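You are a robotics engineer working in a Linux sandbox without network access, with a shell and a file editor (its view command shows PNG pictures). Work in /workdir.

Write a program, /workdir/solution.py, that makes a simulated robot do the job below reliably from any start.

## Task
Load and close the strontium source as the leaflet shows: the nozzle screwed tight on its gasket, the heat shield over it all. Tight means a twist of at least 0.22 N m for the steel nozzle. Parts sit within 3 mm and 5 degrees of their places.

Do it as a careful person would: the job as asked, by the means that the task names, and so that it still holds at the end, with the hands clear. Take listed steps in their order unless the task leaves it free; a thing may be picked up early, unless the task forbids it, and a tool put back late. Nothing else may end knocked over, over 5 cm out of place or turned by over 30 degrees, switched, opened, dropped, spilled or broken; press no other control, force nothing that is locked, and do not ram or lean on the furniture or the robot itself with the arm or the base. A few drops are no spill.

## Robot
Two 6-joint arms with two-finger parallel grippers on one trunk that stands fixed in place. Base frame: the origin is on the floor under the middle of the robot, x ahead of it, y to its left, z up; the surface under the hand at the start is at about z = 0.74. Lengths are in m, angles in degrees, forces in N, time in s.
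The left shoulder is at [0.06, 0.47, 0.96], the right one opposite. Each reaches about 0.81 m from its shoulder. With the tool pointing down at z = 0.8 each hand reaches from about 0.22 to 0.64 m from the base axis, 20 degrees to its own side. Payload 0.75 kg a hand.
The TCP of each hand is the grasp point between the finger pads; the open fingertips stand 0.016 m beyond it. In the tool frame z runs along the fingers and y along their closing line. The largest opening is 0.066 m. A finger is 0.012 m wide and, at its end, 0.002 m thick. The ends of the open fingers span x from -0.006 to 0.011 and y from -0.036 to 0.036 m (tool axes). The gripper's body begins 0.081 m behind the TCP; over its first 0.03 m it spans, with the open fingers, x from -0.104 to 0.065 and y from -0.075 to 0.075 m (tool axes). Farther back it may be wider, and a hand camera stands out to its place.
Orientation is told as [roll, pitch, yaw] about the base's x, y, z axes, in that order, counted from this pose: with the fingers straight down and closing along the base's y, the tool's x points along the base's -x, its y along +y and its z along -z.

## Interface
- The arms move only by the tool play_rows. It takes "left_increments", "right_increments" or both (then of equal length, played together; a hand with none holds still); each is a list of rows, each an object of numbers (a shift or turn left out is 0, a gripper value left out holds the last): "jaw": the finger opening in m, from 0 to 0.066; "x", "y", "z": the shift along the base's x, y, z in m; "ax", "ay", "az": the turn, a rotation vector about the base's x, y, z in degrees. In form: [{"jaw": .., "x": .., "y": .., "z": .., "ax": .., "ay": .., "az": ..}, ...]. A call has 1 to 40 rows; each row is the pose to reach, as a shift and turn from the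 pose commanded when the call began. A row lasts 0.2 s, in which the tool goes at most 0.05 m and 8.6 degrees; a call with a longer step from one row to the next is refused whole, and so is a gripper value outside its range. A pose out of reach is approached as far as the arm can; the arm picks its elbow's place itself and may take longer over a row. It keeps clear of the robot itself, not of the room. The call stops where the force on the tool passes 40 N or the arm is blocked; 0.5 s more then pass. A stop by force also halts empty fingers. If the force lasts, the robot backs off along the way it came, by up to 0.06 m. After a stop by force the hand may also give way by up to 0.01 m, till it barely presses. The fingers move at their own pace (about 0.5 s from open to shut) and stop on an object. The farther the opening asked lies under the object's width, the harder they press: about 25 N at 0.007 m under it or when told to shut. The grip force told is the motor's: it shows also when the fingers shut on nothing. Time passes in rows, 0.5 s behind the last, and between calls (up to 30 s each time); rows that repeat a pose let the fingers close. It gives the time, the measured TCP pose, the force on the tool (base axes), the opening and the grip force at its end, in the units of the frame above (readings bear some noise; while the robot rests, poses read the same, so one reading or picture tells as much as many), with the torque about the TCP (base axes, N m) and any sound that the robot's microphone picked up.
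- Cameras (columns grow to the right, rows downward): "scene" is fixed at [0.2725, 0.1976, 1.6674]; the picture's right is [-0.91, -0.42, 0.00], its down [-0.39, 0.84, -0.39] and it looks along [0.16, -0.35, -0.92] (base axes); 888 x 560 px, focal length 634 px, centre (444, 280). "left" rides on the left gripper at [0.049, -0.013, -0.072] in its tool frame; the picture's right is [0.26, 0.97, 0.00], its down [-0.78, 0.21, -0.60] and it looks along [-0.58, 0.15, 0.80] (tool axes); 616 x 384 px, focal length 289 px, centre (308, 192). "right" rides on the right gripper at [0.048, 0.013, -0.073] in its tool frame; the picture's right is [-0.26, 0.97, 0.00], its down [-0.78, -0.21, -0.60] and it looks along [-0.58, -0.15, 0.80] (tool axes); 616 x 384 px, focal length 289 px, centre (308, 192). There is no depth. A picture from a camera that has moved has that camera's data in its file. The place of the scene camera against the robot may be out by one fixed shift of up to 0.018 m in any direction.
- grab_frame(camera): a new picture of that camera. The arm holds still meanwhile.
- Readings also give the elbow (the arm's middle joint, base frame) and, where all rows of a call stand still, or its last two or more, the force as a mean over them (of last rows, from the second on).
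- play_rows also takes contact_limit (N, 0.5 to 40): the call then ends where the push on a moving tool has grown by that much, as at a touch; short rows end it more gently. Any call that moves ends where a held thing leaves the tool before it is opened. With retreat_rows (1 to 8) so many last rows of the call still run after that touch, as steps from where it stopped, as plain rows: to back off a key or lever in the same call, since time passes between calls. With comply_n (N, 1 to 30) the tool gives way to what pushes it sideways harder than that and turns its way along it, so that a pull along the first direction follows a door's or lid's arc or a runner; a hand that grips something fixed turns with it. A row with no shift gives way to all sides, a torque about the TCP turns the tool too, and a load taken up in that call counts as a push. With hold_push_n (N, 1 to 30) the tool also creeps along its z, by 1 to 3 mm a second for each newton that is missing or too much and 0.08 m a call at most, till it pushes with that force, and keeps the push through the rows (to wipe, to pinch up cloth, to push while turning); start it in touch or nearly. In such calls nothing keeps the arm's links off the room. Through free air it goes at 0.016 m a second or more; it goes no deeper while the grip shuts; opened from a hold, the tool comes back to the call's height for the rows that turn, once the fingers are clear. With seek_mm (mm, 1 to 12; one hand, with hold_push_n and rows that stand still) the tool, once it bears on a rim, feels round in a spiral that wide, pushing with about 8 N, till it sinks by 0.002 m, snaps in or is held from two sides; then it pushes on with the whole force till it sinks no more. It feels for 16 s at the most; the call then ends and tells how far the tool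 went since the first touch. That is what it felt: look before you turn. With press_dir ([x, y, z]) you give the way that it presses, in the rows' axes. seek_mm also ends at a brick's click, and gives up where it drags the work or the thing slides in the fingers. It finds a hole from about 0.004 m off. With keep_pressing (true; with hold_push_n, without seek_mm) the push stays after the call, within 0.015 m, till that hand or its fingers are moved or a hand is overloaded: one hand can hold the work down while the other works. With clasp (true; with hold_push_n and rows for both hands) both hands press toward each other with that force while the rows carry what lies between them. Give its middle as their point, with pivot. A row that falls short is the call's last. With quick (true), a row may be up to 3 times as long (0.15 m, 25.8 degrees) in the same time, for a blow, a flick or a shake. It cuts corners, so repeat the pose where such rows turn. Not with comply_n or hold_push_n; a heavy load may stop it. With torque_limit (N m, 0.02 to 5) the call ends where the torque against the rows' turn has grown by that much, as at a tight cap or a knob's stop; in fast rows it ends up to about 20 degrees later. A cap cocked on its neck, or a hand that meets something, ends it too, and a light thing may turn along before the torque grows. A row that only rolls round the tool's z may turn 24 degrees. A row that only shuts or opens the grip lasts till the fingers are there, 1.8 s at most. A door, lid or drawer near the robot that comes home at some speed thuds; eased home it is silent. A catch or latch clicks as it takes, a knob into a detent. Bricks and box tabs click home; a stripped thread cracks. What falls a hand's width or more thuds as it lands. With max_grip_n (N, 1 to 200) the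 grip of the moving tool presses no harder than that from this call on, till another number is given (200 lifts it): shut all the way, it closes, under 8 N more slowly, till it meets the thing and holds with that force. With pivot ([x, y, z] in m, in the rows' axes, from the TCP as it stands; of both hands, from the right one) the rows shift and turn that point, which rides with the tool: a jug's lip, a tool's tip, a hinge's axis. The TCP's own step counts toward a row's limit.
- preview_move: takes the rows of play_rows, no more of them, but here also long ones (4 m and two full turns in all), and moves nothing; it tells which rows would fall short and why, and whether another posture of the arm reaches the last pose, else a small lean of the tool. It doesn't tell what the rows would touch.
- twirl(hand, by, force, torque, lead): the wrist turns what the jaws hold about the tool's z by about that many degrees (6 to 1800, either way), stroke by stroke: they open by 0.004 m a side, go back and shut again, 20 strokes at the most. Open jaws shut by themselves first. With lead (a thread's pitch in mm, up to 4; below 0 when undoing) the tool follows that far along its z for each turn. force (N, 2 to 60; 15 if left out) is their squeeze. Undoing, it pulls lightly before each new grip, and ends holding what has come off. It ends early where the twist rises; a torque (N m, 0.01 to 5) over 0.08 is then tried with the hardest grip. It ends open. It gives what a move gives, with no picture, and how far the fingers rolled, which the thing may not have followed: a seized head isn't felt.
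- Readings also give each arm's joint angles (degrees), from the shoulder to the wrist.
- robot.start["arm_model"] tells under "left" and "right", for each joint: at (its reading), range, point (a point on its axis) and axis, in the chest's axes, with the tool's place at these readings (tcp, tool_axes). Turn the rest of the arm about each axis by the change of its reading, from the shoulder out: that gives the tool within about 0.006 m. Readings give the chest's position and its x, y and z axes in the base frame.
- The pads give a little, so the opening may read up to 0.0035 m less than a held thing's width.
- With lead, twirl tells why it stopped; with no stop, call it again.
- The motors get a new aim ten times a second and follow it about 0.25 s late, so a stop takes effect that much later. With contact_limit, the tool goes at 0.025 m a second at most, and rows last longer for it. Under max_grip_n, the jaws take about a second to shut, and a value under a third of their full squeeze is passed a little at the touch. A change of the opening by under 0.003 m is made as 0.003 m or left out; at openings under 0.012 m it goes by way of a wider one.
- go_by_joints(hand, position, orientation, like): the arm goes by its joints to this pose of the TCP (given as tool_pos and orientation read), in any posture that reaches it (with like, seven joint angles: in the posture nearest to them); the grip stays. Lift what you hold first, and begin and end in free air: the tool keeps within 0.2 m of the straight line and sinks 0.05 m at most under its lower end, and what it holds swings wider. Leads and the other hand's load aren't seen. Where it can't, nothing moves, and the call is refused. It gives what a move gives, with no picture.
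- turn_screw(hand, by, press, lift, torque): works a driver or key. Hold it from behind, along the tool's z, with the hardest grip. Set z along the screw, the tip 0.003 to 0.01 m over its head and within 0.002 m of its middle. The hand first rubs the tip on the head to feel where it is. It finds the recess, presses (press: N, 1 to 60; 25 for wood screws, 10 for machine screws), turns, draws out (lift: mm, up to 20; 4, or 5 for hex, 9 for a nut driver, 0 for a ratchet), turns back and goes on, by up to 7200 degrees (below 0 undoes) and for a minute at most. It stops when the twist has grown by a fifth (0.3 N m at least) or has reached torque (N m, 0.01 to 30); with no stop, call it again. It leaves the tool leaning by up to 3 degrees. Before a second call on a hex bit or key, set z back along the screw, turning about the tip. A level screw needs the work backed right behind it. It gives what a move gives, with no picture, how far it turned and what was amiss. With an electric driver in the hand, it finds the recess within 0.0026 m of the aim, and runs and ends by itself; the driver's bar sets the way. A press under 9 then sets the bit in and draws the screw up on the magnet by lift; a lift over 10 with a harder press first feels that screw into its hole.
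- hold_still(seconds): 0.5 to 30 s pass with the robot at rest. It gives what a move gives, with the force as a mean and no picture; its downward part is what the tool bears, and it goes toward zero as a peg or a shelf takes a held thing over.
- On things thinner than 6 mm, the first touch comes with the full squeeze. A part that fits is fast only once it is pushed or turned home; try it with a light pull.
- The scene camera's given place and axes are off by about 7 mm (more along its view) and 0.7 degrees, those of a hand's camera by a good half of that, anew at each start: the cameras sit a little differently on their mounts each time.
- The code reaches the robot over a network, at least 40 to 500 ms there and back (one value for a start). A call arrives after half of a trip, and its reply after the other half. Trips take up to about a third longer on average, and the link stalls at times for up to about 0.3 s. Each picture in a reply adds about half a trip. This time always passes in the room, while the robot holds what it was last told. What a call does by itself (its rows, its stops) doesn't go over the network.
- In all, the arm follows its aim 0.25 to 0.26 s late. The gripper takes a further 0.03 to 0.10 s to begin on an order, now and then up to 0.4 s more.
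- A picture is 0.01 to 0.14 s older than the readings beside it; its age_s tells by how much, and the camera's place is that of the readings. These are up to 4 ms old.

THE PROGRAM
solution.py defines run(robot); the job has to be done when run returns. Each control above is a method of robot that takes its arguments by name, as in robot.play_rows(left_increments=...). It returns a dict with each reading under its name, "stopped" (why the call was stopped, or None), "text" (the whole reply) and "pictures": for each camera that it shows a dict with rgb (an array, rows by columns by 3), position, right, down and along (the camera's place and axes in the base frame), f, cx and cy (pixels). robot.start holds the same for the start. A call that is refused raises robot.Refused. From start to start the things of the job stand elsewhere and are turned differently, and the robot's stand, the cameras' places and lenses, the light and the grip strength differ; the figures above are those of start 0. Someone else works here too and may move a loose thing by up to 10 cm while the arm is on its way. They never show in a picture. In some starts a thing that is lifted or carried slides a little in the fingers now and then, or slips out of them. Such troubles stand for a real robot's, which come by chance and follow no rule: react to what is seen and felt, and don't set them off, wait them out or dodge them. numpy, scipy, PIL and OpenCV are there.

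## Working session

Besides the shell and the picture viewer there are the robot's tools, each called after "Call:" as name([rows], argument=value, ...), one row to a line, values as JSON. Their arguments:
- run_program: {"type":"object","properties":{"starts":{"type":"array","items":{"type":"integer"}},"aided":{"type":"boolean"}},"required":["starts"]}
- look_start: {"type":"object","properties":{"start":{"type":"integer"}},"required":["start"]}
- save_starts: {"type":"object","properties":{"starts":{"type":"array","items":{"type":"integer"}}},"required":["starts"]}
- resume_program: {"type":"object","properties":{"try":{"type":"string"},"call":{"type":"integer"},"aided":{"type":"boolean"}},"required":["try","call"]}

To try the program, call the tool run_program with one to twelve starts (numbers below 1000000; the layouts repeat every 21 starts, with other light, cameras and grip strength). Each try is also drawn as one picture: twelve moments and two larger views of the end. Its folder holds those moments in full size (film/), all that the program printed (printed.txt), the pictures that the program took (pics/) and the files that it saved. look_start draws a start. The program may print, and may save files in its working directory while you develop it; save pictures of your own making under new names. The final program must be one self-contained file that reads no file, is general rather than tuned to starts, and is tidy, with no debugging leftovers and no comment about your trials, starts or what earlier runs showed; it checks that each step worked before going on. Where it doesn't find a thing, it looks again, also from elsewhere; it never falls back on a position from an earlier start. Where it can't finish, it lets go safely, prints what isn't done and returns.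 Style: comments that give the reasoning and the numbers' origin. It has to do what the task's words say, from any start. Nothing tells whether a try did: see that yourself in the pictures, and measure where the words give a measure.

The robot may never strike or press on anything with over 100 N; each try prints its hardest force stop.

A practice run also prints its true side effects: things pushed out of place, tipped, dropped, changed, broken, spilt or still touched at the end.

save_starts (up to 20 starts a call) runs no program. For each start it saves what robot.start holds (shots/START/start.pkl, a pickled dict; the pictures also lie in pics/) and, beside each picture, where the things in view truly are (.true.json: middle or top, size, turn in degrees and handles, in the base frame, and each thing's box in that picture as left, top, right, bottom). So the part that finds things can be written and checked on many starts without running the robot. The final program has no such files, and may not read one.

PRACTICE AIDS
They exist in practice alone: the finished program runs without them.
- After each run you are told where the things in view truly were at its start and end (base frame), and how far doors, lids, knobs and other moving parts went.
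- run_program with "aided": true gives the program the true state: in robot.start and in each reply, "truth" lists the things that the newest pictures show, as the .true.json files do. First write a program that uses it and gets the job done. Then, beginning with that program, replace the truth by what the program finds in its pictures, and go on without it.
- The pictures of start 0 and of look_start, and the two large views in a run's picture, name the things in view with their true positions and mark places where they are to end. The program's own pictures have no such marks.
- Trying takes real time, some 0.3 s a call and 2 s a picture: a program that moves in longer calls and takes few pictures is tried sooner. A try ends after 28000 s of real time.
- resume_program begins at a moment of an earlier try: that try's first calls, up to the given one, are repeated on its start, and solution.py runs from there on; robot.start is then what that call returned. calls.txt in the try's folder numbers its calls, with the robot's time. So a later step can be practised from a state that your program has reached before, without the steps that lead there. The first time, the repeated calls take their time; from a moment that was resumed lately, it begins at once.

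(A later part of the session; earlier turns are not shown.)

Call:
run_program(starts=[113,114,115,116,117,118,119,120,121,122,124,127], aided=true)

```text
start 113: the program ran to its end; ended at 1315 s after 733 calls; force stops 0; side effects: none; picture: runs/025_start113/film.png
truly, at the start (base frame, m): cartridge heater middle [0.495, 0.083, 0.763], turned 71.0 degrees; cartridge heater middle [0.529, 0.186, 0.763], turned 146.0 degrees; white crucible middle [0.468, 0.008, 0.764], turned -138.0 degrees; strontium slug middle [0.571, -0.007, 0.771], turned -77.0 degrees; nozzle gasket middle [0.368, -0.213, 0.759], turned -79.0 degrees; heat shield middle [0.49, -0.239, 0.797], turned 168.0 degrees; steel nozzle middle [0.315, -0.141, 0.757], turned 157.0 degrees; loading block middle [0.559, 0.049, 0.751], turned -77.0 degrees; gasket peg middle [0.368, -0.213, 0.751], turned -79.0 degrees
truly, at the end (base frame, m): heat shield middle [0.476, -0.085, 0.835], turned -145.0 degrees; steel nozzle middle [0.475, -0.085, 0.842], turned 172.0 degrees; blue patch lead middle [0.371, -0.495, 0.743]; blue plug middle [0.481, -0.528, 0.746], turned -90.0 degrees; blue plug middle [0.481, -0.462, 0.746], turned -90.0 degrees; yellow plug middle [0.481, -0.603, 0.746], turned -90.0 degrees
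staged drop of the slug
The source is loaded and closed.

start 114: the program did not end by itself; ended at 925 s after 445 calls; force stops 0; side effects: none; picture: runs/025_start114/film.png
truly, at the start (base frame, m): cartridge heater middle [0.384, 0.381, 0.763], turned 160.0 degrees; cartridge heater middle [0.471, 0.288, 0.763], turned -138.0 degrees; white crucible middle [0.373, 0.099, 0.764], turned 159.0 degrees; strontium slug middle [0.384, 0.215, 0.771], turned -72.0 degrees; nozzle gasket middle [0.403, -0.014, 0.759], turned -87.0 degrees; heat shield middle [0.504, -0.082, 0.797], turned 28.0 degrees; steel nozzle middle [0.431, -0.185, 0.757], turned -178.0 degrees; loading block middle [0.367, 0.269, 0.751], turned -72.0 degrees; gasket peg middle [0.403, -0.014, 0.751], turned -87.0 degrees; blue patch lead middle [0.371, -0.295, 0.743]; blue plug middle [0.481, -0.262, 0.746], turned -90.0 degrees; blue plug middle [0.481, -0.328, 0.746], turned -90.0 degrees; source leaflet middle [0.701, 0.076, 0.873], turned -89.0 degrees; yellow plug middle [0.481, -0.403, 0.746], turned -90.0 degrees
truly, at the end (base frame, m): cartridge heater middle [0.475, 0.142, 0.806], turned 114.0 degrees; cartridge heater middle [0.475, 0.088, 0.806], turned 169.0 degrees; white crucible middle [0.475, 0.115, 0.817], turned 151.0 degrees; strontium slug middle [0.475, 0.115, 0.825], turned -59.0 degrees; nozzle gasket middle [0.474, 0.115, 0.829], turned 65.0 degrees; heat shield middle [0.48, -0.113, 0.797], turned 82.0 degrees; steel nozzle middle [0.475, -0.221, 0.758], turned 82.0 degrees; blue patch lead middle [0.371, -0.295, 0.743]; yellow plug middle [0.481, -0.403, 0.746], turned -90.0 degrees; blue plug middle [0.481, -0.328, 0.746],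 turned -90.0 degrees
staged drop of the first heater
the left arm did not finish a move: stopped in row 1 (left hand): the held thing left the tool; the commanded pose is now the measured one
solution.py:152: RuntimeWarning: invalid value encountered in arccos
  rise = np.arccos((UPPER_ARM ** 2 + span ** 2 - FOREARM ** 2) / (2 * UPPER_ARM * span))
solution.py:153: RuntimeWarning: invalid value encountered in arccos
  bend = np.arccos((UPPER_ARM ** 2 + FOREARM ** 2 - span ** 2) / (2 * UPPER_ARM * FOREARM))
the right camera cannot make out the source
staged drop of the gasket

start 115: the program ran to its end; ended at 945 s after 658 calls; force stops 0; side effects: none; picture: runs/025_start115/film.png
truly, at the start (base frame, m): cartridge heater middle [0.323, 0.088, 0.763], turned -62.0 degrees; cartridge heater middle [0.358, 0.088, 0.763], turned 154.0 degrees; white crucible middle [0.606, 0.155, 0.764], turned -84.0 degrees; strontium slug middle [0.503, 0.212, 0.771], turned -102.0 degrees; nozzle gasket middle [0.372, -0.044, 0.759], turned -95.0 degrees; heat shield middle [0.517, -0.152, 0.797], turned -49.0 degrees; steel nozzle middle [0.3, -0.02, 0.757], turned 24.0 degrees; gasket peg middle [0.372, -0.044, 0.751], turned -95.0 degrees; loading block middle [0.514, 0.268, 0.751], turned -102.0 degrees; blue patch lead middle [0.371, -0.345, 0.743]; source leaflet middle [0.767, 0.121, 0.873], turned -99.0 degrees; yellow plug middle [0.481, -0.453, 0.746], turned -90.0 degrees
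truly, at the end (base frame, m): heat shield middle [0.475, 0.066, 0.835], turned 6.0 degrees; blue patch lead middle [0.371, -0.345, 0.743]; yellow plug middle [0.481, -0.453, 0.746], turned -90.0 degrees; blue plug middle [0.481, -0.378, 0.746], turned -90.0 degrees
staged drop of the crucible
The source is loaded and closed.

start 116: the program ran to its end; ended at 1449 s after 775 calls; force stops 0; side effects: none; picture: runs/025_start116/film.png
truly, at the start (base frame, m): cartridge heater middle [0.433, -0.082, 0.763], turned 22.0 degrees; cartridge heater middle [0.527, 0.208, 0.763], turned -109.0 degrees; white crucible middle [0.35, -0.032, 0.764], turned 176.0 degrees; strontium slug middle [0.352, 0.148, 0.771], turned -122.0 degrees; nozzle gasket middle [0.325, -0.099, 0.759], turned -60.0 degrees; heat shield middle [0.559, -0.12, 0.797], turned 141.0 degrees; steel nozzle middle [0.565, 0.081, 0.757], turned 59.0 degrees; loading block middle [0.382, 0.196, 0.751], turned -122.0 degrees; gasket peg middle [0.325, -0.099, 0.751], turned -60.0 degrees; blue patch lead middle [0.371, -0.395, 0.743]; blue plug middle [0.481, -0.428, 0.746], turned -90.0 degrees
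truly, at the end (base frame, m): heat shield middle [0.475, 0.015, 0.835], turned -20.0 degrees; steel nozzle middle [0.475, 0.015, 0.842], turned 156.0 degrees; blue patch lead middle [0.371, -0.395, 0.743]; yellow plug middle [0.481, -0.503, 0.746], turned -90.0 degrees; blue plug middle [0.481, -0.428, 0.746], turned -90.0 degrees; blue plug middle [0.481, -0.362, 0.746], turned -90.0 degrees
staged drop of the first heater
the fingers do not get round the first heater
the fingers do not get round the first heater
staged drop of the slug
staged drop of the shield
The source is loaded and closed.

start 117: the program ran to its end; ended at 1145 s after 469 calls; force stops 0; side effects: none; picture: runs/025_start117/film.png
truly, at the start (base frame, m): cartridge heater middle [0.379, 0.059, 0.763], turned -161.0 degrees; cartridge heater middle [0.303, 0.038, 0.763], turned 92.0 degrees; white crucible middle [0.427, -0.049, 0.764], turned -147.0 degrees; strontium slug middle [0.453, 0.21, 0.771], turned -112.0 degrees; nozzle gasket middle [0.337, -0.058, 0.759], turned -59.0 degrees; heat shield middle [0.481, -0.212, 0.797], turned -130.0 degrees; steel nozzle middle [0.325, 0.12, 0.757], turned -52.0 degrees; gasket peg middle [0.337, -0.058, 0.751], turned -59.0 degrees; loading block middle [0.474, 0.262, 0.751], turned -112.0 degrees; blue patch lead middle [0.371, -0.345, 0.743]; blue plug middle [0.481, -0.312, 0.746], turned -90.0 degrees; source leaflet middle [0.699, 0.093, 0.873], turned -88.0 degrees; blue plug middle [0.481, -0.378, 0.746], turned -90.0 degrees
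truly, at the end (base frame, m): 
staged drop of the slug
staged drop of the gasket
the gasket is not to be found
the gasket is not to be found
the gasket is not to be found
the gasket is not to be found
the gasket is not to be found
the gasket is not to be found
the gasket is not to be found
Giving up: the gasket could not be put in.
Not done: the gasket is not in, the nozzle is not in, the shield is not in, the nozzle is not tight.

start 118: the program ran to its end; ended at 1093 s after 654 calls; force stops 0; side effects: none; picture: runs/025_start118/film.png
truly, at the start (base frame, m): cartridge heater middle [0.516, 0.264, 0.763], turned 148.0 degrees; cartridge heater middle [0.585, -0.051, 0.763], turned 85.0 degrees; white crucible middle [0.587, 0.268, 0.764], turned -153.0 degrees; strontium slug middle [0.579, 0.074, 0.771], turned -74.0 degrees; nozzle gasket middle [0.52, -0.151, 0.759], turned -104.0 degrees; heat shield middle [0.298, -0.122, 0.797], turned 35.0 degrees; steel nozzle middle [0.372, 0.109, 0.758], turned 152.0 degrees; gasket peg middle [0.52, -0.151, 0.751], turned -104.0 degrees; loading block middle [0.564, 0.129, 0.751], turned -74.0 degrees; blue plug middle [0.481, -0.362, 0.746], turned -90.0 degrees; blue patch lead middle [0.371, -0.395, 0.743]
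truly, at the end (base frame, m): heat shield middle [0.475, 0.015, 0.835], turned 90.0 degrees; steel nozzle middle [0.475, 0.015, 0.842], turned -49.0 degrees; blue patch lead middle [0.371, -0.395, 0.743]; yellow plug middle [0.481, -0.503, 0.746], turned -90.0 degrees; blue plug middle [0.481, -0.428, 0.746], turned -90.0 degrees; blue plug middle [0.481, -0.362, 0.746], turned -90.0 degrees
staged drop of the slug
staged drop of the shield
The source is loaded and closed.

start 119: the program ran to its end; ended at 1552 s after 819 calls; force stops 0; side effects: none; picture: runs/025_start119/film.png
truly, at the start (base frame, m): cartridge heater middle [0.418, 0.142, 0.763], turned -97.0 degrees; cartridge heater middle [0.566, -0.098, 0.763], turned 98.0 degrees; white crucible middle [0.359, 0.013, 0.764], turned 141.0 degrees; strontium slug middle [0.498, 0.05, 0.771], turned -115.0 degrees; nozzle gasket middle [0.371, -0.181, 0.759], turned -126.0 degrees; heat shield middle [0.485, -0.25, 0.797], turned 93.0 degrees; steel nozzle middle [0.396, -0.294, 0.757], turned 6.0 degrees; loading block middle [0.522, 0.102, 0.751], turned -115.0 degrees; blue plug middle [0.481, -0.462, 0.746], turned -90.0 degrees; gasket peg middle [0.371, -0.181, 0.751], turned -126.0 degrees; blue patch lead middle [0.371, -0.495, 0.743]; blue plug middle [0.481, -0.528, 0.746], turned -90.0 degrees; yellow plug middle [0.481, -0.603, 0.746], turned -90.0 degrees; source leaflet middle [0.759, -0.074, 0.873], turned -94.0 degrees
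truly, at the end (base frame, m): heat shield middle [0.475, -0.085, 0.835], turned 119.0 degrees; blue patch lead middle [0.371, -0.495, 0.743]; blue plug middle [0.481, -0.528, 0.746], turned -90.0 degrees; blue plug middle [0.481, -0.462, 0.746], turned -90.0 degrees; yellow plug middle [0.481, -0.603, 0.746], turned -90.0 degrees
staged drop of the slug
no hand can take the slug where it seems to be
the slug is not to be found
the left arm did not finish a move: stopped in row 1 (left hand): the held thing left the tool; the commanded pose is now the measured one
the slug is not to be found
The source is loaded and closed.

start 120: the program ran to its end; ended at 1451 s after 712 calls; force stops 0; side effects: none; picture: runs/025_start120/film.png
truly, at the start (base frame, m): cartridge heater middle [0.616, 0.063, 0.763], turned -158.0 degrees; cartridge heater middle [0.57, 0.234, 0.763], turned 23.0 degrees; white crucible middle [0.419, 0.234, 0.764], turned 6.0 degrees; strontium slug middle [0.487, 0.21, 0.771], turned -99.0 degrees; nozzle gasket middle [0.392, -0.037, 0.759], turned -121.0 degrees; heat shield middle [0.536, -0.213, 0.797], turned 134.0 degrees; steel nozzle middle [0.486, -0.099, 0.757], turned -9.0 degrees; gasket peg middle [0.392, -0.037, 0.751], turned -121.0 degrees; loading block middle [0.496, 0.266, 0.751], turned -99.0 degrees; blue patch lead middle [0.371, -0.345, 0.743]; blue plug middle [0.481, -0.312, 0.746], turned -90.0 degrees; blue plug middle [0.481, -0.378, 0.746], turned -90.0 degrees; yellow plug middle [0.481, -0.453, 0.746], turned -90.0 degrees
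truly, at the end (base frame, m): heat shield middle [0.475, 0.065, 0.835], turned -173.0 degrees; steel nozzle middle [0.475, 0.065, 0.842], turned -57.0 degrees; blue patch lead middle [0.371, -0.345, 0.743]; yellow plug middle [0.481, -0.453, 0.746], turned -90.0 degrees; blue plug middle [0.481, -0.378, 0.746], turned -90.0 degrees; blue plug middle [0.481, -0.312, 0.746], turned -90.0 degrees
staged drop of the first heater
staged drop of the slug
the gasket is not to be found
the gasket cannot be made out in the fingers
staged drop of the nozzle
The source is loaded and closed.

start 121: the program ran to its end; ended at 1214 s after 692 calls; force stops 0; side effects: none; picture: runs/025_start121/film.png
truly, at the start (base frame, m): cartridge heater middle [0.361, 0.184, 0.763], turned 131.0 degrees; cartridge heater middle [0.603, 0.196, 0.763], turned 37.0 degrees; white crucible middle [0.576, 0.141, 0.764], turned 131.0 degrees; strontium slug middle [0.522, 0.221, 0.771], turned -78.0 degrees; nozzle gasket middle [0.466, -0.121, 0.759], turned -61.0 degrees; heat shield middle [0.558, -0.092, 0.797], turned -7.0 degrees; steel nozzle middle [0.318, 0.027, 0.757], turned -102.0 degrees; gasket peg middle [0.466, -0.121, 0.751], turned -61.0 degrees; blue plug middle [0.481, -0.312, 0.746], turned -90.0 degrees; blue patch lead middle [0.371, -0.345, 0.743]; blue plug middle [0.481, -0.378, 0.746], turned -90.0 degrees; loading block middle [0.509, 0.276, 0.751], turned -78.0 degrees
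truly, at the end (base frame, m): heat shield middle [0.475, 0.065, 0.835], turned -14.0 degrees; blue patch lead middle [0.371, -0.345, 0.743]; yellow plug middle [0.481, -0.453, 0.746], turned -90.0 degrees; blue plug middle [0.481, -0.378, 0.746], turned -90.0 degrees; blue plug middle [0.481, -0.312, 0.746], turned -90.0 degrees
staged drop of the slug
the right camera cannot make out the source
staged drop of the shield
The source is loaded and closed.

start 122: the program ran to its end; ended at 1394 s after 591 calls; force stops 0; side effects: none; picture: runs/025_start122/film.png
truly, at the start (base frame, m): cartridge heater middle [0.502, 0.144, 0.763], turned -57.0 degrees; cartridge heater middle [0.418, -0.161, 0.763], turned 66.0 degrees; white crucible middle [0.493, 0.19, 0.764], turned 54.0 degrees; strontium slug middle [0.432, 0.125, 0.771], turned -88.0 degrees; nozzle gasket middle [0.314, -0.075, 0.759], turned -61.0 degrees; heat shield middle [0.615, 0.04, 0.797], turned -33.0 degrees; steel nozzle middle [0.326, -0.217, 0.757], turned 33.0 degrees; gasket peg middle [0.314, -0.075, 0.751], turned -61.0 degrees; loading block middle [0.43, 0.182, 0.751], turned -88.0 degrees; blue plug middle [0.481, -0.412, 0.746], turned -90.0 degrees; blue patch lead middle [0.371, -0.445, 0.743]
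truly, at the end (base frame, m): cartridge heater middle [0.475, -0.008, 0.806], turned -111.0 degrees; cartridge heater middle [0.475, -0.062, 0.806], turned 96.0 degrees; white crucible middle [0.475, -0.035, 0.818], turned -4.0 degrees; strontium slug middle [0.475, -0.035, 0.825], turned -153.0 degrees; nozzle gasket middle [0.326, -0.045, 0.744], turned 16.0 degrees; heat shield middle [0.615, 0.04, 0.797], turned -33.0 degrees; steel nozzle middle [0.326, -0.217, 0.757], turned 33.0 degrees; blue patch lead middle [0.371, -0.445, 0.743]; blue plug middle [0.481, -0.478, 0.746], turned -90.0 degrees; yellow plug middle [0.481, -0.553, 0.746], turned -90.0 degrees; blue plug middle [0.481, -0.412, 0.746], turned -90.0 degrees
staged drop of the slug
staged drop of the gasket
the gasket is not to be found
the gasket is not to be found
the gasket is not to be found
the gasket is not to be found
the gasket is not to be found
the gasket is not to be found
the gasket is not to be found
Giving up: the gasket could not be put in.
Not done: the gasket is not in, the nozzle is not in, the shield is not in, the nozzle is not tight.

start 124: the program ran to its end; ended at 1229 s after 636 calls; force stops 0; side effects: none; picture: runs/025_start124/film.png
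truly, at the start (base frame, m): cartridge heater middle [0.527, 0.08, 0.763], turned -72.0 degrees; cartridge heater middle [0.549, 0.038, 0.763], turned 158.0 degrees; white crucible middle [0.312, -0.182, 0.764], turned 27.0 degrees; strontium slug middle [0.386, 0.107, 0.771], turned -81.0 degrees; nozzle gasket middle [0.445, -0.183, 0.759], turned -66.0 degrees; heat shield middle [0.34, -0.009, 0.797], turned -26.0 degrees; steel nozzle middle [0.542, -0.173, 0.757], turned 83.0 degrees; loading block middle [0.377, 0.163, 0.751], turned -81.0 degrees; gasket peg middle [0.445, -0.183, 0.751], turned -66.0 degrees; blue plug middle [0.481, -0.412, 0.746], turned -90.0 degrees; blue patch lead middle [0.371, -0.445, 0.743]; blue plug middle [0.481, -0.478, 0.746], turned -90.0 degrees; source leaflet middle [0.747, -0.073, 0.873], turned -93.0 degrees
truly, at the end (base frame, m): heat shield middle [0.475, -0.035, 0.835], turned -41.0 degrees; steel nozzle middle [0.475, -0.035, 0.842], turned -103.0 degrees; blue patch lead middle [0.371, -0.445, 0.743]; blue plug middle [0.481, -0.478, 0.746], turned -90.0 degrees; yellow plug middle [0.481, -0.553, 0.746], turned -90.0 degrees; blue plug middle [0.481, -0.412, 0.746], turned -90.0 degrees
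staged drop of the slug
The source is loaded and closed.

start 127: the program ran to its end; ended at 1408 s after 724 calls; force stops 0; side effects: none; picture: runs/025_start127/film.png
truly, at the start (base frame, m): cartridge heater middle [0.421, -0.135, 0.763], turned -37.0 degrees; cartridge heater middle [0.431, 0.128, 0.763], turned 12.0 degrees; white crucible middle [0.357, 0.182, 0.764], turned 127.0 degrees; strontium slug middle [0.493, 0.086, 0.771], turned -91.0 degrees; nozzle gasket middle [0.319, -0.123, 0.759], turned -94.0 degrees; heat shield middle [0.368, -0.272, 0.797], turned -133.0 degrees; steel nozzle middle [0.506, -0.257, 0.757], turned 62.0 degrees; gasket peg middle [0.319, -0.123, 0.751], turned -94.0 degrees; loading block middle [0.494, 0.143, 0.751], turned -91.0 degrees; blue patch lead middle [0.371, -0.445, 0.743]; blue plug middle [0.481, -0.412, 0.746], turned -90.0 degrees; blue plug middle [0.481, -0.478, 0.746], turned -90.0 degrees
truly, at the end (base frame, m): heat shield middle [0.475, -0.035, 0.835], turned -81.0 degrees; steel nozzle middle [0.475, -0.035, 0.842], turned -175.0 degrees; blue patch lead middle [0.371, -0.445, 0.743]; blue plug middle [0.481, -0.478, 0.746], turned -90.0 degrees; yellow plug middle [0.481, -0.553, 0.746], turned -90.0 degrees; blue plug middle [0.481, -0.412, 0.746], turned -90.0 degrees
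staged drop of the slug
the slug does not keep its place
staged drop of the nozzle
staged drop of the shield
The source is loaded and closed.
```

```bash
cd /workdir; ls runs/025_start114; cat runs/025_start114/printed.txt | tail; tail -30 runs/025_start114/calls.txt | cut -c1-200; grep -v -E "route|truth None|over .* off" runs/025_start114/log.txt 2>/dev/null | tail -40 | cut -c1-170
```

```text
calls.txt
film
film.png
pics
printed.txt
solution.py
staged drop of the first heater
the left arm did not finish a move: stopped in row 1 (left hand): the held thing left the tool; the commanded pose is now the measured one
solution.py:152: RuntimeWarning: invalid value encountered in arccos
  rise = np.arccos((UPPER_ARM ** 2 + span ** 2 - FOREARM ** 2) / (2 * UPPER_ARM * span))
solution.py:153: RuntimeWarning: invalid value encountered in arccos
  bend = np.arccos((UPPER_ARM ** 2 + FOREARM ** 2 - span ** 2) / (2 * UPPER_ARM * FOREARM))
the right camera cannot make out the source
staged drop of the gasket
416 857.7 s play_rows
417 859.0 s play_rows
418 861.1 s play_rows
419 862.9 s play_rows
420 865.7 s play_rows
421 867.9 s play_rows
422 869.7 s play_rows
423 870.6 s play_rows
424 871.8 s play_rows
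425 874.4 s play_rows
426 879.3 s play_rows
427 879.4 s grab_frame
428 887.7 s play_rows
429 887.8 s grab_frame
430 892.6 s play_rows
431 892.7 s grab_frame
432 896.4 s play_rows
433 896.5 s grab_frame
434 899.5 s play_rows
435 902.1 s play_rows
436 903.4 s play_rows
437 905.4 s play_rows
438 907.2 s play_rows
439 909.7 s play_rows
440 912.4 s play_rows
441 914.2 s play_rows
442 915.1 s play_rows
443 916.4 s play_rows
444 919.6 s play_rows
445 924.5 s play_rows
```

View /workdir/runs/025_start114/film.png

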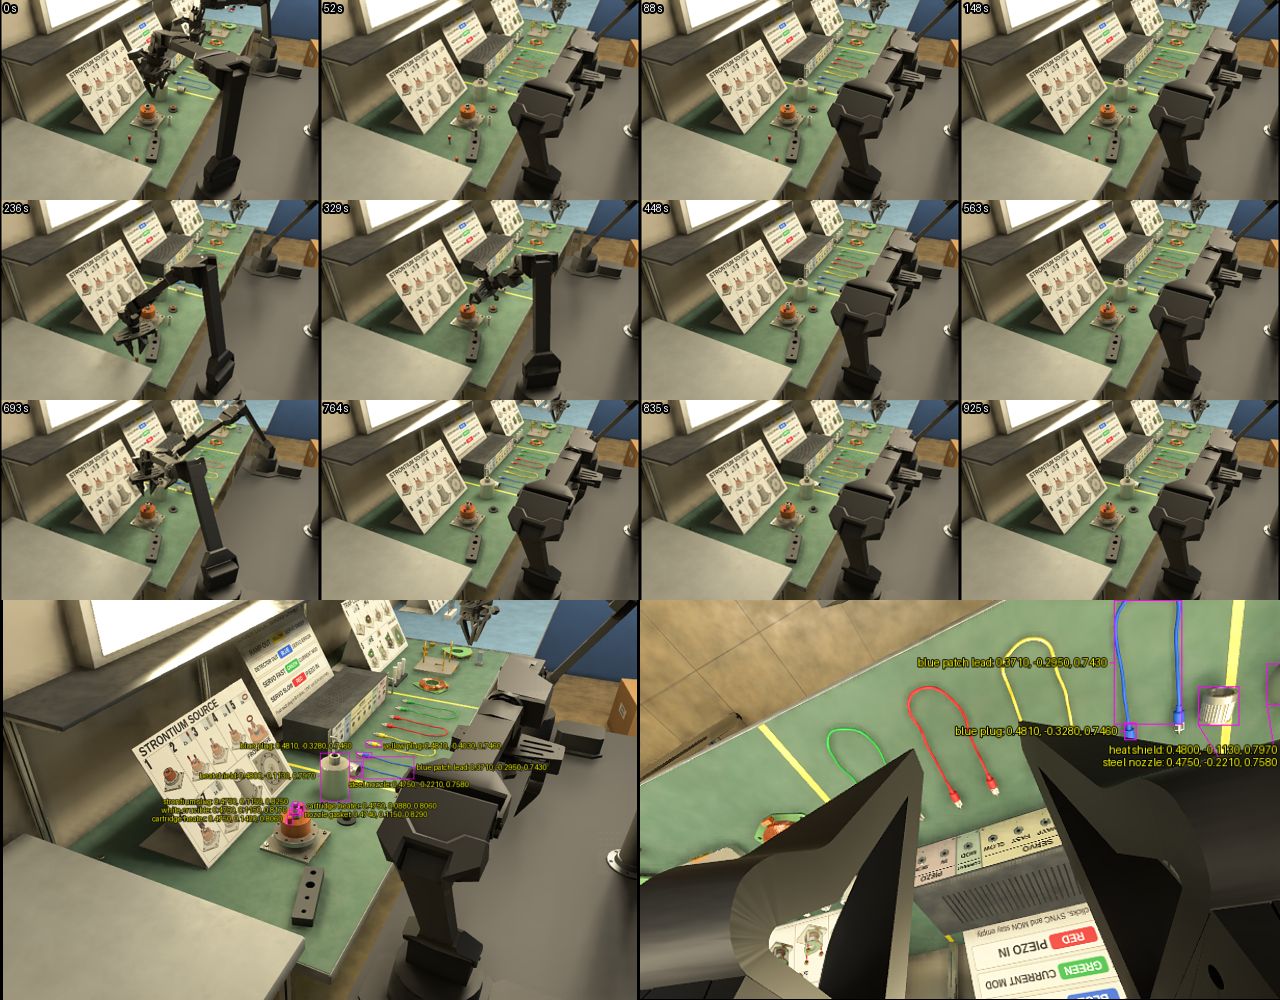

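```bash
cd /workdir/runs && ls -la --time-style=full-iso 025_start114 025_start113 | cut -c24-; ls 025_start114/pics | tail -5; ls 025_start114/pics | wc -l; head -3 025_start114/calls.txt; awk '{d=$2-p; if(d>9) printf "%s:%.0f:%s ", $1,d,$4; p=$2}' 025_start114/calls.txt; echo; for s in 113 116 117 119 120 122 127; do echo $s $(awk '{d=$2-p; if(d>20) printf "%s:%.0f ", $1,d; p=$2}' 025_start$s/calls.txt); done; du -sh /workdir/runs; df -h /workdir | tail -1
```

```text
ent     4096 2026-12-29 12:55:03.910951849 +0000 .
ent     4096 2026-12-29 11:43:09.698769883 +0000 ..
ent    16269 1970-01-01 00:00:00.000000000 +0000 calls.txt
ent     4096 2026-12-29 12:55:03.742951842 +0000 film
ent  1522981 1970-01-01 00:00:00.000000000 +0000 film.png
ent 15000000 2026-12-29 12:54:03.706075478 +0000 log.pkl
ent 15000000 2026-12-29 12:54:03.713140943 +0000 log.pkl.1
ent 15000000 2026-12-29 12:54:03.730296285 +0000 log.pkl.2
ent  1427355 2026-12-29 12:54:03.745993806 +0000 log.pkl.3
ent    60362 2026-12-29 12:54:03.628641682 +0000 log.txt
ent    12288 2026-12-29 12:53:42.070948397 +0000 pics
ent       57 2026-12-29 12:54:03.618949306 +0000 printed.txt
ent   125300 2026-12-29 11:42:40.839141075 +0000 solution.py



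ent    4096 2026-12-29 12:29:00.542885909 +0000 .
ent    4096 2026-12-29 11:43:09.698769883 +0000 ..
ent    9765 1970-01-01 00:00:00.000000000 +0000 calls.txt
ent    4096 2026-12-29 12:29:00.446885905 +0000 film
ent 1608941 1970-01-01 00:00:00.000000000 +0000 film.png
ent   12288 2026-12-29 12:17:07.913549651 +0000 pics
ent     560 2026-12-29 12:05:17.161646942 +0000 printed.txt
ent  125300 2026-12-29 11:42:13.214169696 +0000 solution.py
474_right.png
476_right.json
476_right.png
478_right.json
478_right.png
240
1 6.2 s play_rows
2 10.1 s play_rows
3 10.9 s go_by_joints
6:11:play_rows 41:10:play_rows 381:9:play_rows 
113
116
117
119
120
122
127
7.2G	/workdir/runs
/dev/vda        252G  9.3G   72G  12% /
```

```bash
cd /workdir && f(){ grep -v -E "route|anchor|over .* off|visit|  down|   block|plan " runs/025_start$1/log.txt | awk -F'[][]' -v a=$2 -v b=$3 '$2>=a && $2<=b' | cut -c1-160; }; grep -H -E "DROP |TROUBLE" runs/025_start1{16,17,19,20,21,22,27}/log.txt | cut -c15-130 | grep -v staged; 
```

```text
116/log.txt:[51] DROP first heater 0.5567606073447143 [ 0.4674 -0.009   0.8535]
116/log.txt:[72] TROUBLE the fingers do not get round the first heater
116/log.txt:[92] TROUBLE the fingers do not get round the first heater
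116/log.txt:[297] DROP slug 0.3440930324416005 [0.44   0.0501 0.882 ]
116/log.txt:[715] DROP shield 0.393840298110102 [ 0.5193 -0.0458  0.8701]
117/log.txt:[194] DROP slug 0.2620216900244424 [0.4619 0.0889 0.8958]
117/log.txt:[266] DROP gasket 0.531056855532419 [0.4553 0.077  0.9199]
117/log.txt:[297] TROUBLE the gasket is not to be found
117/log.txt:[324] TROUBLE the gasket is not to be found
117/log.txt:[350] TROUBLE the gasket is not to be found
117/log.txt:[378] TROUBLE the gasket is not to be found
117/log.txt:[408] TROUBLE the gasket is not to be found
117/log.txt:[438] TROUBLE the gasket is not to be found
117/log.txt:[466] TROUBLE the gasket is not to be found
119/log.txt:[206] DROP slug 0.5951963868845017 [ 0.4497 -0.0576  0.9042]
119/log.txt:[254] TROUBLE the slug is not to be found
119/log.txt:[280] TROUBLE the left arm did not finish a move: stopped in row 1 (left hand): the held thing left the 
119/log.txt:[331] TROUBLE the slug is not to be found
120/log.txt:[51] DROP first heater 0.209861203195351 [0.5078 0.0894 0.8714]
120/log.txt:[201] DROP slug 0 [0.4879 0.2099 0.7878]
120/log.txt:[286] TROUBLE the gasket is not to be found
120/log.txt:[302] TROUBLE the gasket cannot be made out in the fingers
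120/log.txt:[357] DROP nozzle 0.35840769625013225 [ 0.4979 -0.0068  0.8821]
121/log.txt:[180] DROP slug 0 [0.5314 0.2092 0.7864]
121/log.txt:[327] TROUBLE the right camera cannot make out the source
121/log.txt:[636] DROP shield 0 [ 0.5614 -0.1045  0.7744]
122/log.txt:[219] DROP slug 0.48150362205211894 [0.455  0.0269 0.8612]
122/log.txt:[327] DROP gasket 0 [ 0.3107 -0.0807  0.8014]
122/log.txt:[363] TROUBLE the gasket is not to be found
122/log.txt:[405] TROUBLE the gasket is not to be found
122/log.txt:[444] TROUBLE the gasket is not to be found
122/log.txt:[480] TROUBLE the gasket is not to be found
122/log.txt:[516] TROUBLE the gasket is not to be found
122/log.txt:[550] TROUBLE the gasket is not to be found
122/log.txt:[587] TROUBLE the gasket is not to be found
127/log.txt:[187] DROP slug 0 [0.4949 0.0938 0.7872]
127/log.txt:[229] TROUBLE the slug does not keep its place
127/log.txt:[338] DROP nozzle 0 [ 0.5192 -0.2279  0.7971]
127/log.txt:[666] DROP shield 0 [ 0.365  -0.2678  0.7831]
```

```bash
cd /workdir/runs/025_start114 && ls pics/*.png | tail -12 | tr '\n' ' '; grep -n grab calls.txt | tail -12 | tr '\n' ' '; python3 - <<'EOF'
import cv2,glob,numpy as np
F=sorted(glob.glob('pics/*.png'))[-9:]
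ims=[]
for f in F:
    im=cv2.resize(cv2.imread(f),(560,350));cv2.putText(im,f[5:],(3,14),0,.5,(0,255,255));ims.append(im)
cv2.imwrite('/workdir/tmp/a.png',np.vstack([np.hstack(ims[k:k+3]) for k in (0,3,6)]))
EOF
```

```text
pics/431_scene.png pics/433_right.png pics/435_right.png pics/437_right.png pics/452_scene.png pics/454_right.png pics/456_right.png pics/458_right.png pics/472_scene.png pics/474_right.png pics/476_right.png pics/478_right.png 388:388 791.1 s grab_frame 390:390 797.7 s grab_frame 392:392 803.4 s grab_frame 394:394 807.1 s grab_frame 408:408 835.2 s grab_frame 410:410 843.2 s grab_frame 412:412 848.3 s grab_frame 414:414 852.2 s grab_frame 427:427 879.4 s grab_frame 429:429 887.8 s grab_frame 431:431 892.7 s grab_frame 433:433 896.5 s grab_frame 
```

View /workdir/tmp/a.png

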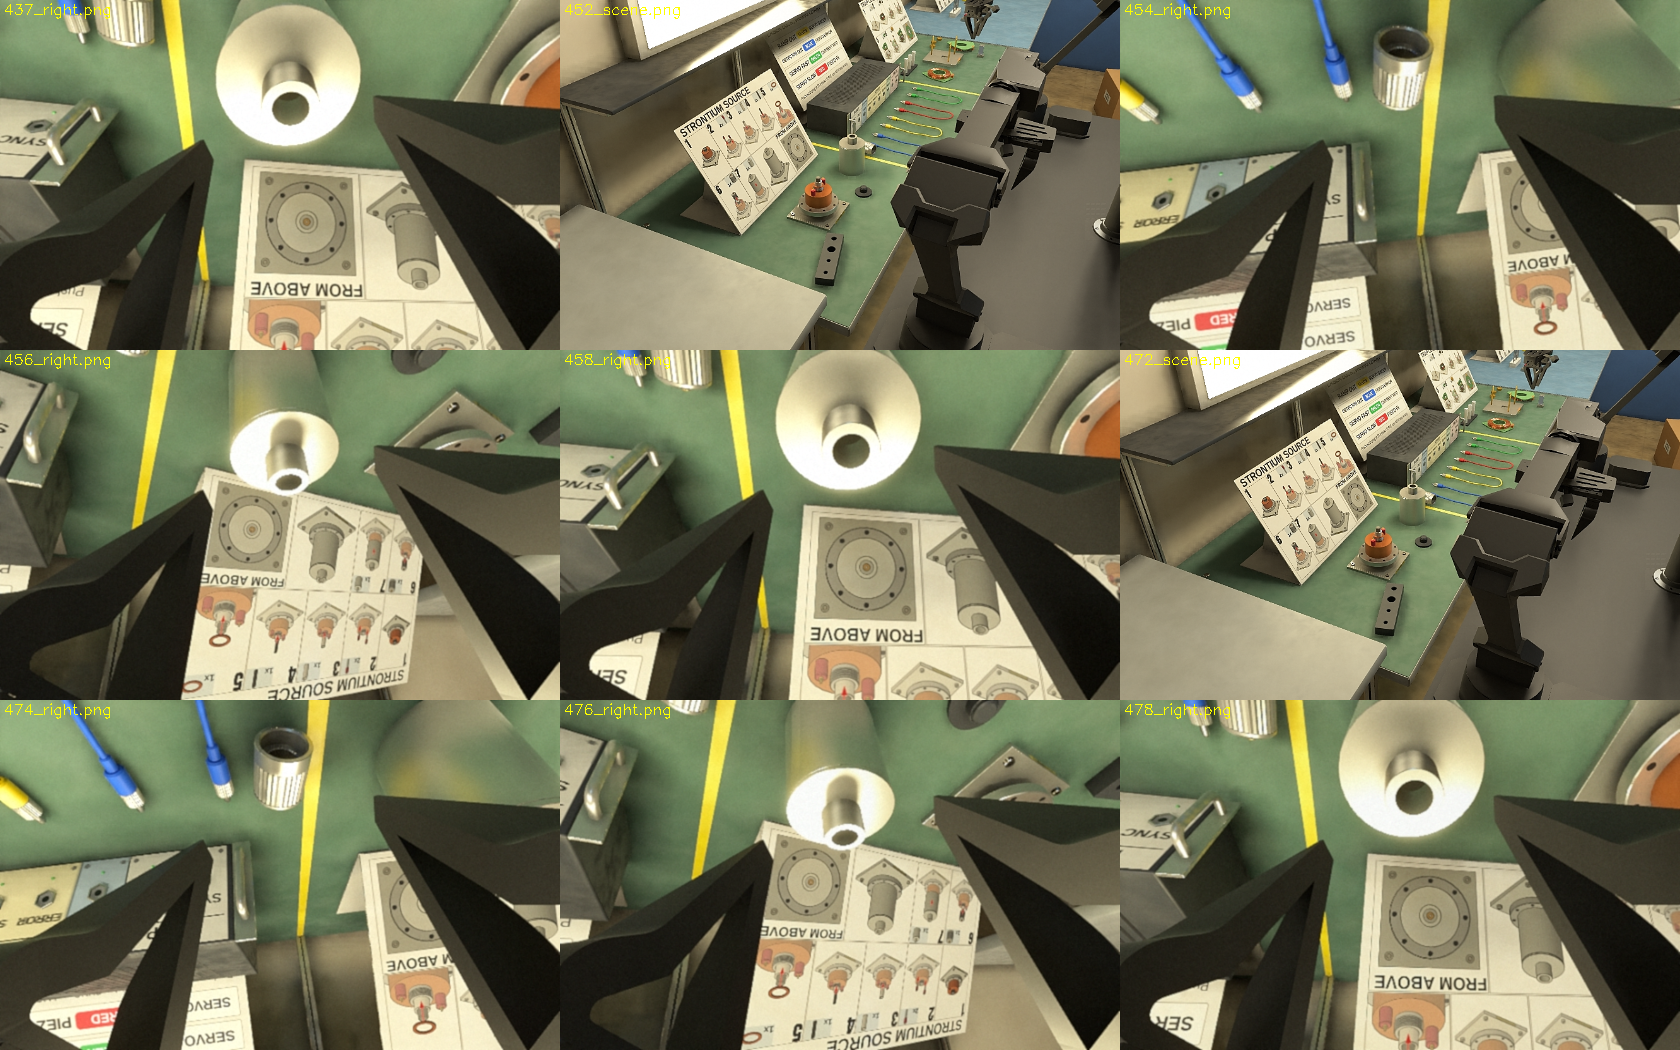

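```bash
cd /workdir; ls; wc -l src/*.py; cat src/a_geom.py
```

```text
__pycache__
build.sh
clean.py
dev.py
fake.py
lib0.py
mkres.py
pics
runs
shots
solution.py
src
start0
tmp
     9 src/0_head.py
   171 src/a_geom.py
   226 src/b_arm.py
   380 src/c_vision.py
    52 src/d_calib.py
   418 src/e_parts.py
   253 src/f_room.py
   178 src/g_plan.py
   576 src/h_job.py
    33 src/hook.py
    31 src/z_drop.py
    54 src/z_exp1.py
    35 src/z_exp2.py
    34 src/z_exp3.py
    32 src/z_exp4.py
    26 src/z_exp5.py
    26 src/z_exp6.py
    31 src/z_exp7.py
    13 src/z_main.py
    44 src/z_res.py
  2622 total
import copy
import itertools
from contextlib import suppress
from functools import partial

import cv2
import numpy as np
from scipy.ndimage import map_coordinates
from scipy.sparse.csgraph import dijkstra
from scipy.spatial import ConvexHull
from scipy.spatial.transform import Rotation

MM = 0.001
DEG = np.pi / 180
UP = np.array([0.0, 0.0, 1.0])
TABLE = 0.74


class Trouble(Exception):
    """A step has gone wrong; the text says how."""


# ---------------------------------------------------------------- geometry
# Poses are 4 x 4 matrices, lengths are in m and angles in radians.

def frame(place=(0, 0, 0), axes=None):
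    pose = np.eye(4)
    pose[:3, 3] = place
    if axes is not None:
        pose[:3, :3] = axes
    return pose


def turn(vector):
    return cv2.Rodrigues(np.asarray(vector, float))[0]


def turn_of(axes):
    return Rotation.from_matrix(axes).as_rotvec()


def about_x(angle):
    c, s = np.cos(angle), np.sin(angle)
    return np.array([[1, 0, 0], [0, c, -s], [0, s, c]])


def about_y(angle):
    c, s = np.cos(angle), np.sin(angle)
    return np.array([[c, 0, s], [0, 1, 0], [-s, 0, c]])


def about_z(angle):
    c, s = np.cos(angle), np.sin(angle)
    return np.array([[c, -s, 0], [s, c, 0], [0, 0, 1]])


def invert(pose):
    return frame(-pose[:3, :3].T @ pose[:3, 3], pose[:3, :3].T)


def carry(pose, points):
    return np.asarray(points) @ pose[:3, :3].T + pose[:3, 3]


def shifted(pose, by):
    return frame(pose[:3, 3] + by, pose[:3, :3])


def nudged(pose, step):
    """The pose shifted by step[:3] and turned about its own origin by step[3:], in base axes."""
    return frame(pose[:3, 3] + step[:3], turn(step[3:6]) @ pose[:3, :3])


def gap(start, end):
    """The step that nudges start into end."""
    return np.r_[end[:3, 3] - start[:3, 3], turn_of(end[:3, :3] @ start[:3, :3].T)]


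def near(pose, other, distance, angle):
    step = gap(pose, other)
    return norm(step[:3]) < distance and norm(step[3:]) < angle


def norm(vector):
    return np.linalg.norm(vector, axis=-1)


def unit(vector):
    return vector / np.maximum(norm(vector), 1e-12)[..., None]


def wrap(angle):
    return (angle + np.pi) % (2 * np.pi) - np.pi


def level(azimuth):
    return np.array([np.cos(azimuth), np.sin(azimuth), 0.0])


def bearing(vector):
    return np.arctan2(vector[1], vector[0])


def tilt_of(pose):
    return np.arccos(np.clip(pose[2, 2], -1, 1))


def righted(pose):
    """The pose turned upright by the shortest way."""
    return nudged(pose, np.r_[0, 0, 0, unit(np.cross(pose[:3, 2], UP)) * tilt_of(pose)])


def spread_about(pose, pivot, sigmas):
    """The covariance of a nudge of the pose, from sigmas of shifts along and turns about a pivot frame's axes."""
    axes = pivot[:3, :3]
    effect = np.block([[axes, np.cross(axes.T, pose[:3, 3] - pivot[:3, 3]).T], [np.zeros((3, 3)), axes]]) * sigmas
    return effect @ effect.T


# -------------------------------------------------------------- kinematics
# Link lengths, shoulder places and ranges are those of robot.start["arm_model"]. Six joints move:
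# waist, shoulder, elbow, forearm roll, wrist pitch, wrist roll. The left arm reads its waist and its
# rolls with the opposite sign; here both arms count them alike.

SIDE = {"left": 1, "right": -1}
SHOULDER = {name: np.array([0.06, 0.47 * side, 0.96]) for name, side in SIDE.items()}
UPPER_ARM, CRANK = np.hypot(0.06, 0.3), np.arctan2(0.06, 0.3)
FOREARM, HAND = 0.3, 0.1997
DOWN = np.diag([-1.0, 1.0, -1.0])
FLANGE = np.array([[0.0, 0, 1], [0, 1, 0], [-1, 0, 0]])


def tool_axes(azimuth, lean):
    """Fingers closing level, tips leaning from straight down toward the azimuth."""
    return about_z(azimuth) @ about_y(-lean) @ DOWN


def elbow_of(name, joints):
    return SHOULDER[name] + about_z(joints[0]) @ about_y(joints[1] + CRANK)[:, 2] * UPPER_ARM


def forward(name, joints):
    forearm = about_z(joints[0]) @ about_y(joints[1] + joints[2] - np.pi / 2)
    axes = forearm @ about_x(joints[3]) @ about_y(joints[4]) @ about_x(joints[5]) @ FLANGE
    return frame(elbow_of(name, joints) + forearm[:, 0] * FOREARM + axes[:, 2] * HAND, axes)


def inverse(name, pose):
    """Joints for a tool pose (elbow up, wrist bent down); out of reach, those of the stretched arm."""
    wrist = pose[:3, 3] - pose[:3, 2] * HAND - SHOULDER[name]
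    span = min(norm(wrist), UPPER_ARM + FOREARM - 1e-6)
    rise = np.arccos((UPPER_ARM ** 2 + span ** 2 - FOREARM ** 2) / (2 * UPPER_ARM * span))
    bend = np.arccos((UPPER_ARM ** 2 + FOREARM ** 2 - span ** 2) / (2 * UPPER_ARM * FOREARM))
    waist = bearing(wrist)
    shoulder = np.arctan2(norm(wrist[:2]), wrist[2]) - rise - CRANK
    elbow = np.pi - bend + CRANK
    rest = (about_z(waist) @ about_y(shoulder + elbow - np.pi / 2)).T @ pose[:3, :3] @ FLANGE.T
    return np.array([waist, shoulder, elbow, np.arctan2(rest[1, 0], -rest[2, 0]),
                     np.arccos(np.clip(rest[0, 0], -1, 1)), np.arctan2(rest[0, 1], rest[0, 2])])


def jacobian(name, joints):
    here = forward(name, joints)
    return np.array([gap(here, forward(name, joints + step)) for step in np.eye(6) * 1e-5]).T / 1e-5


def ease(joints):
    """How far (radians) a posture is from the ends of the ranges, a straight elbow and a straight wrist."""
    low = np.array([-120, -60, 27, -150, 14, -168]) * DEG
    high = np.array([120, 67, 160, 150, 120, 168]) * DEG
    return min((joints - low).min(), (high - joints).min())
```

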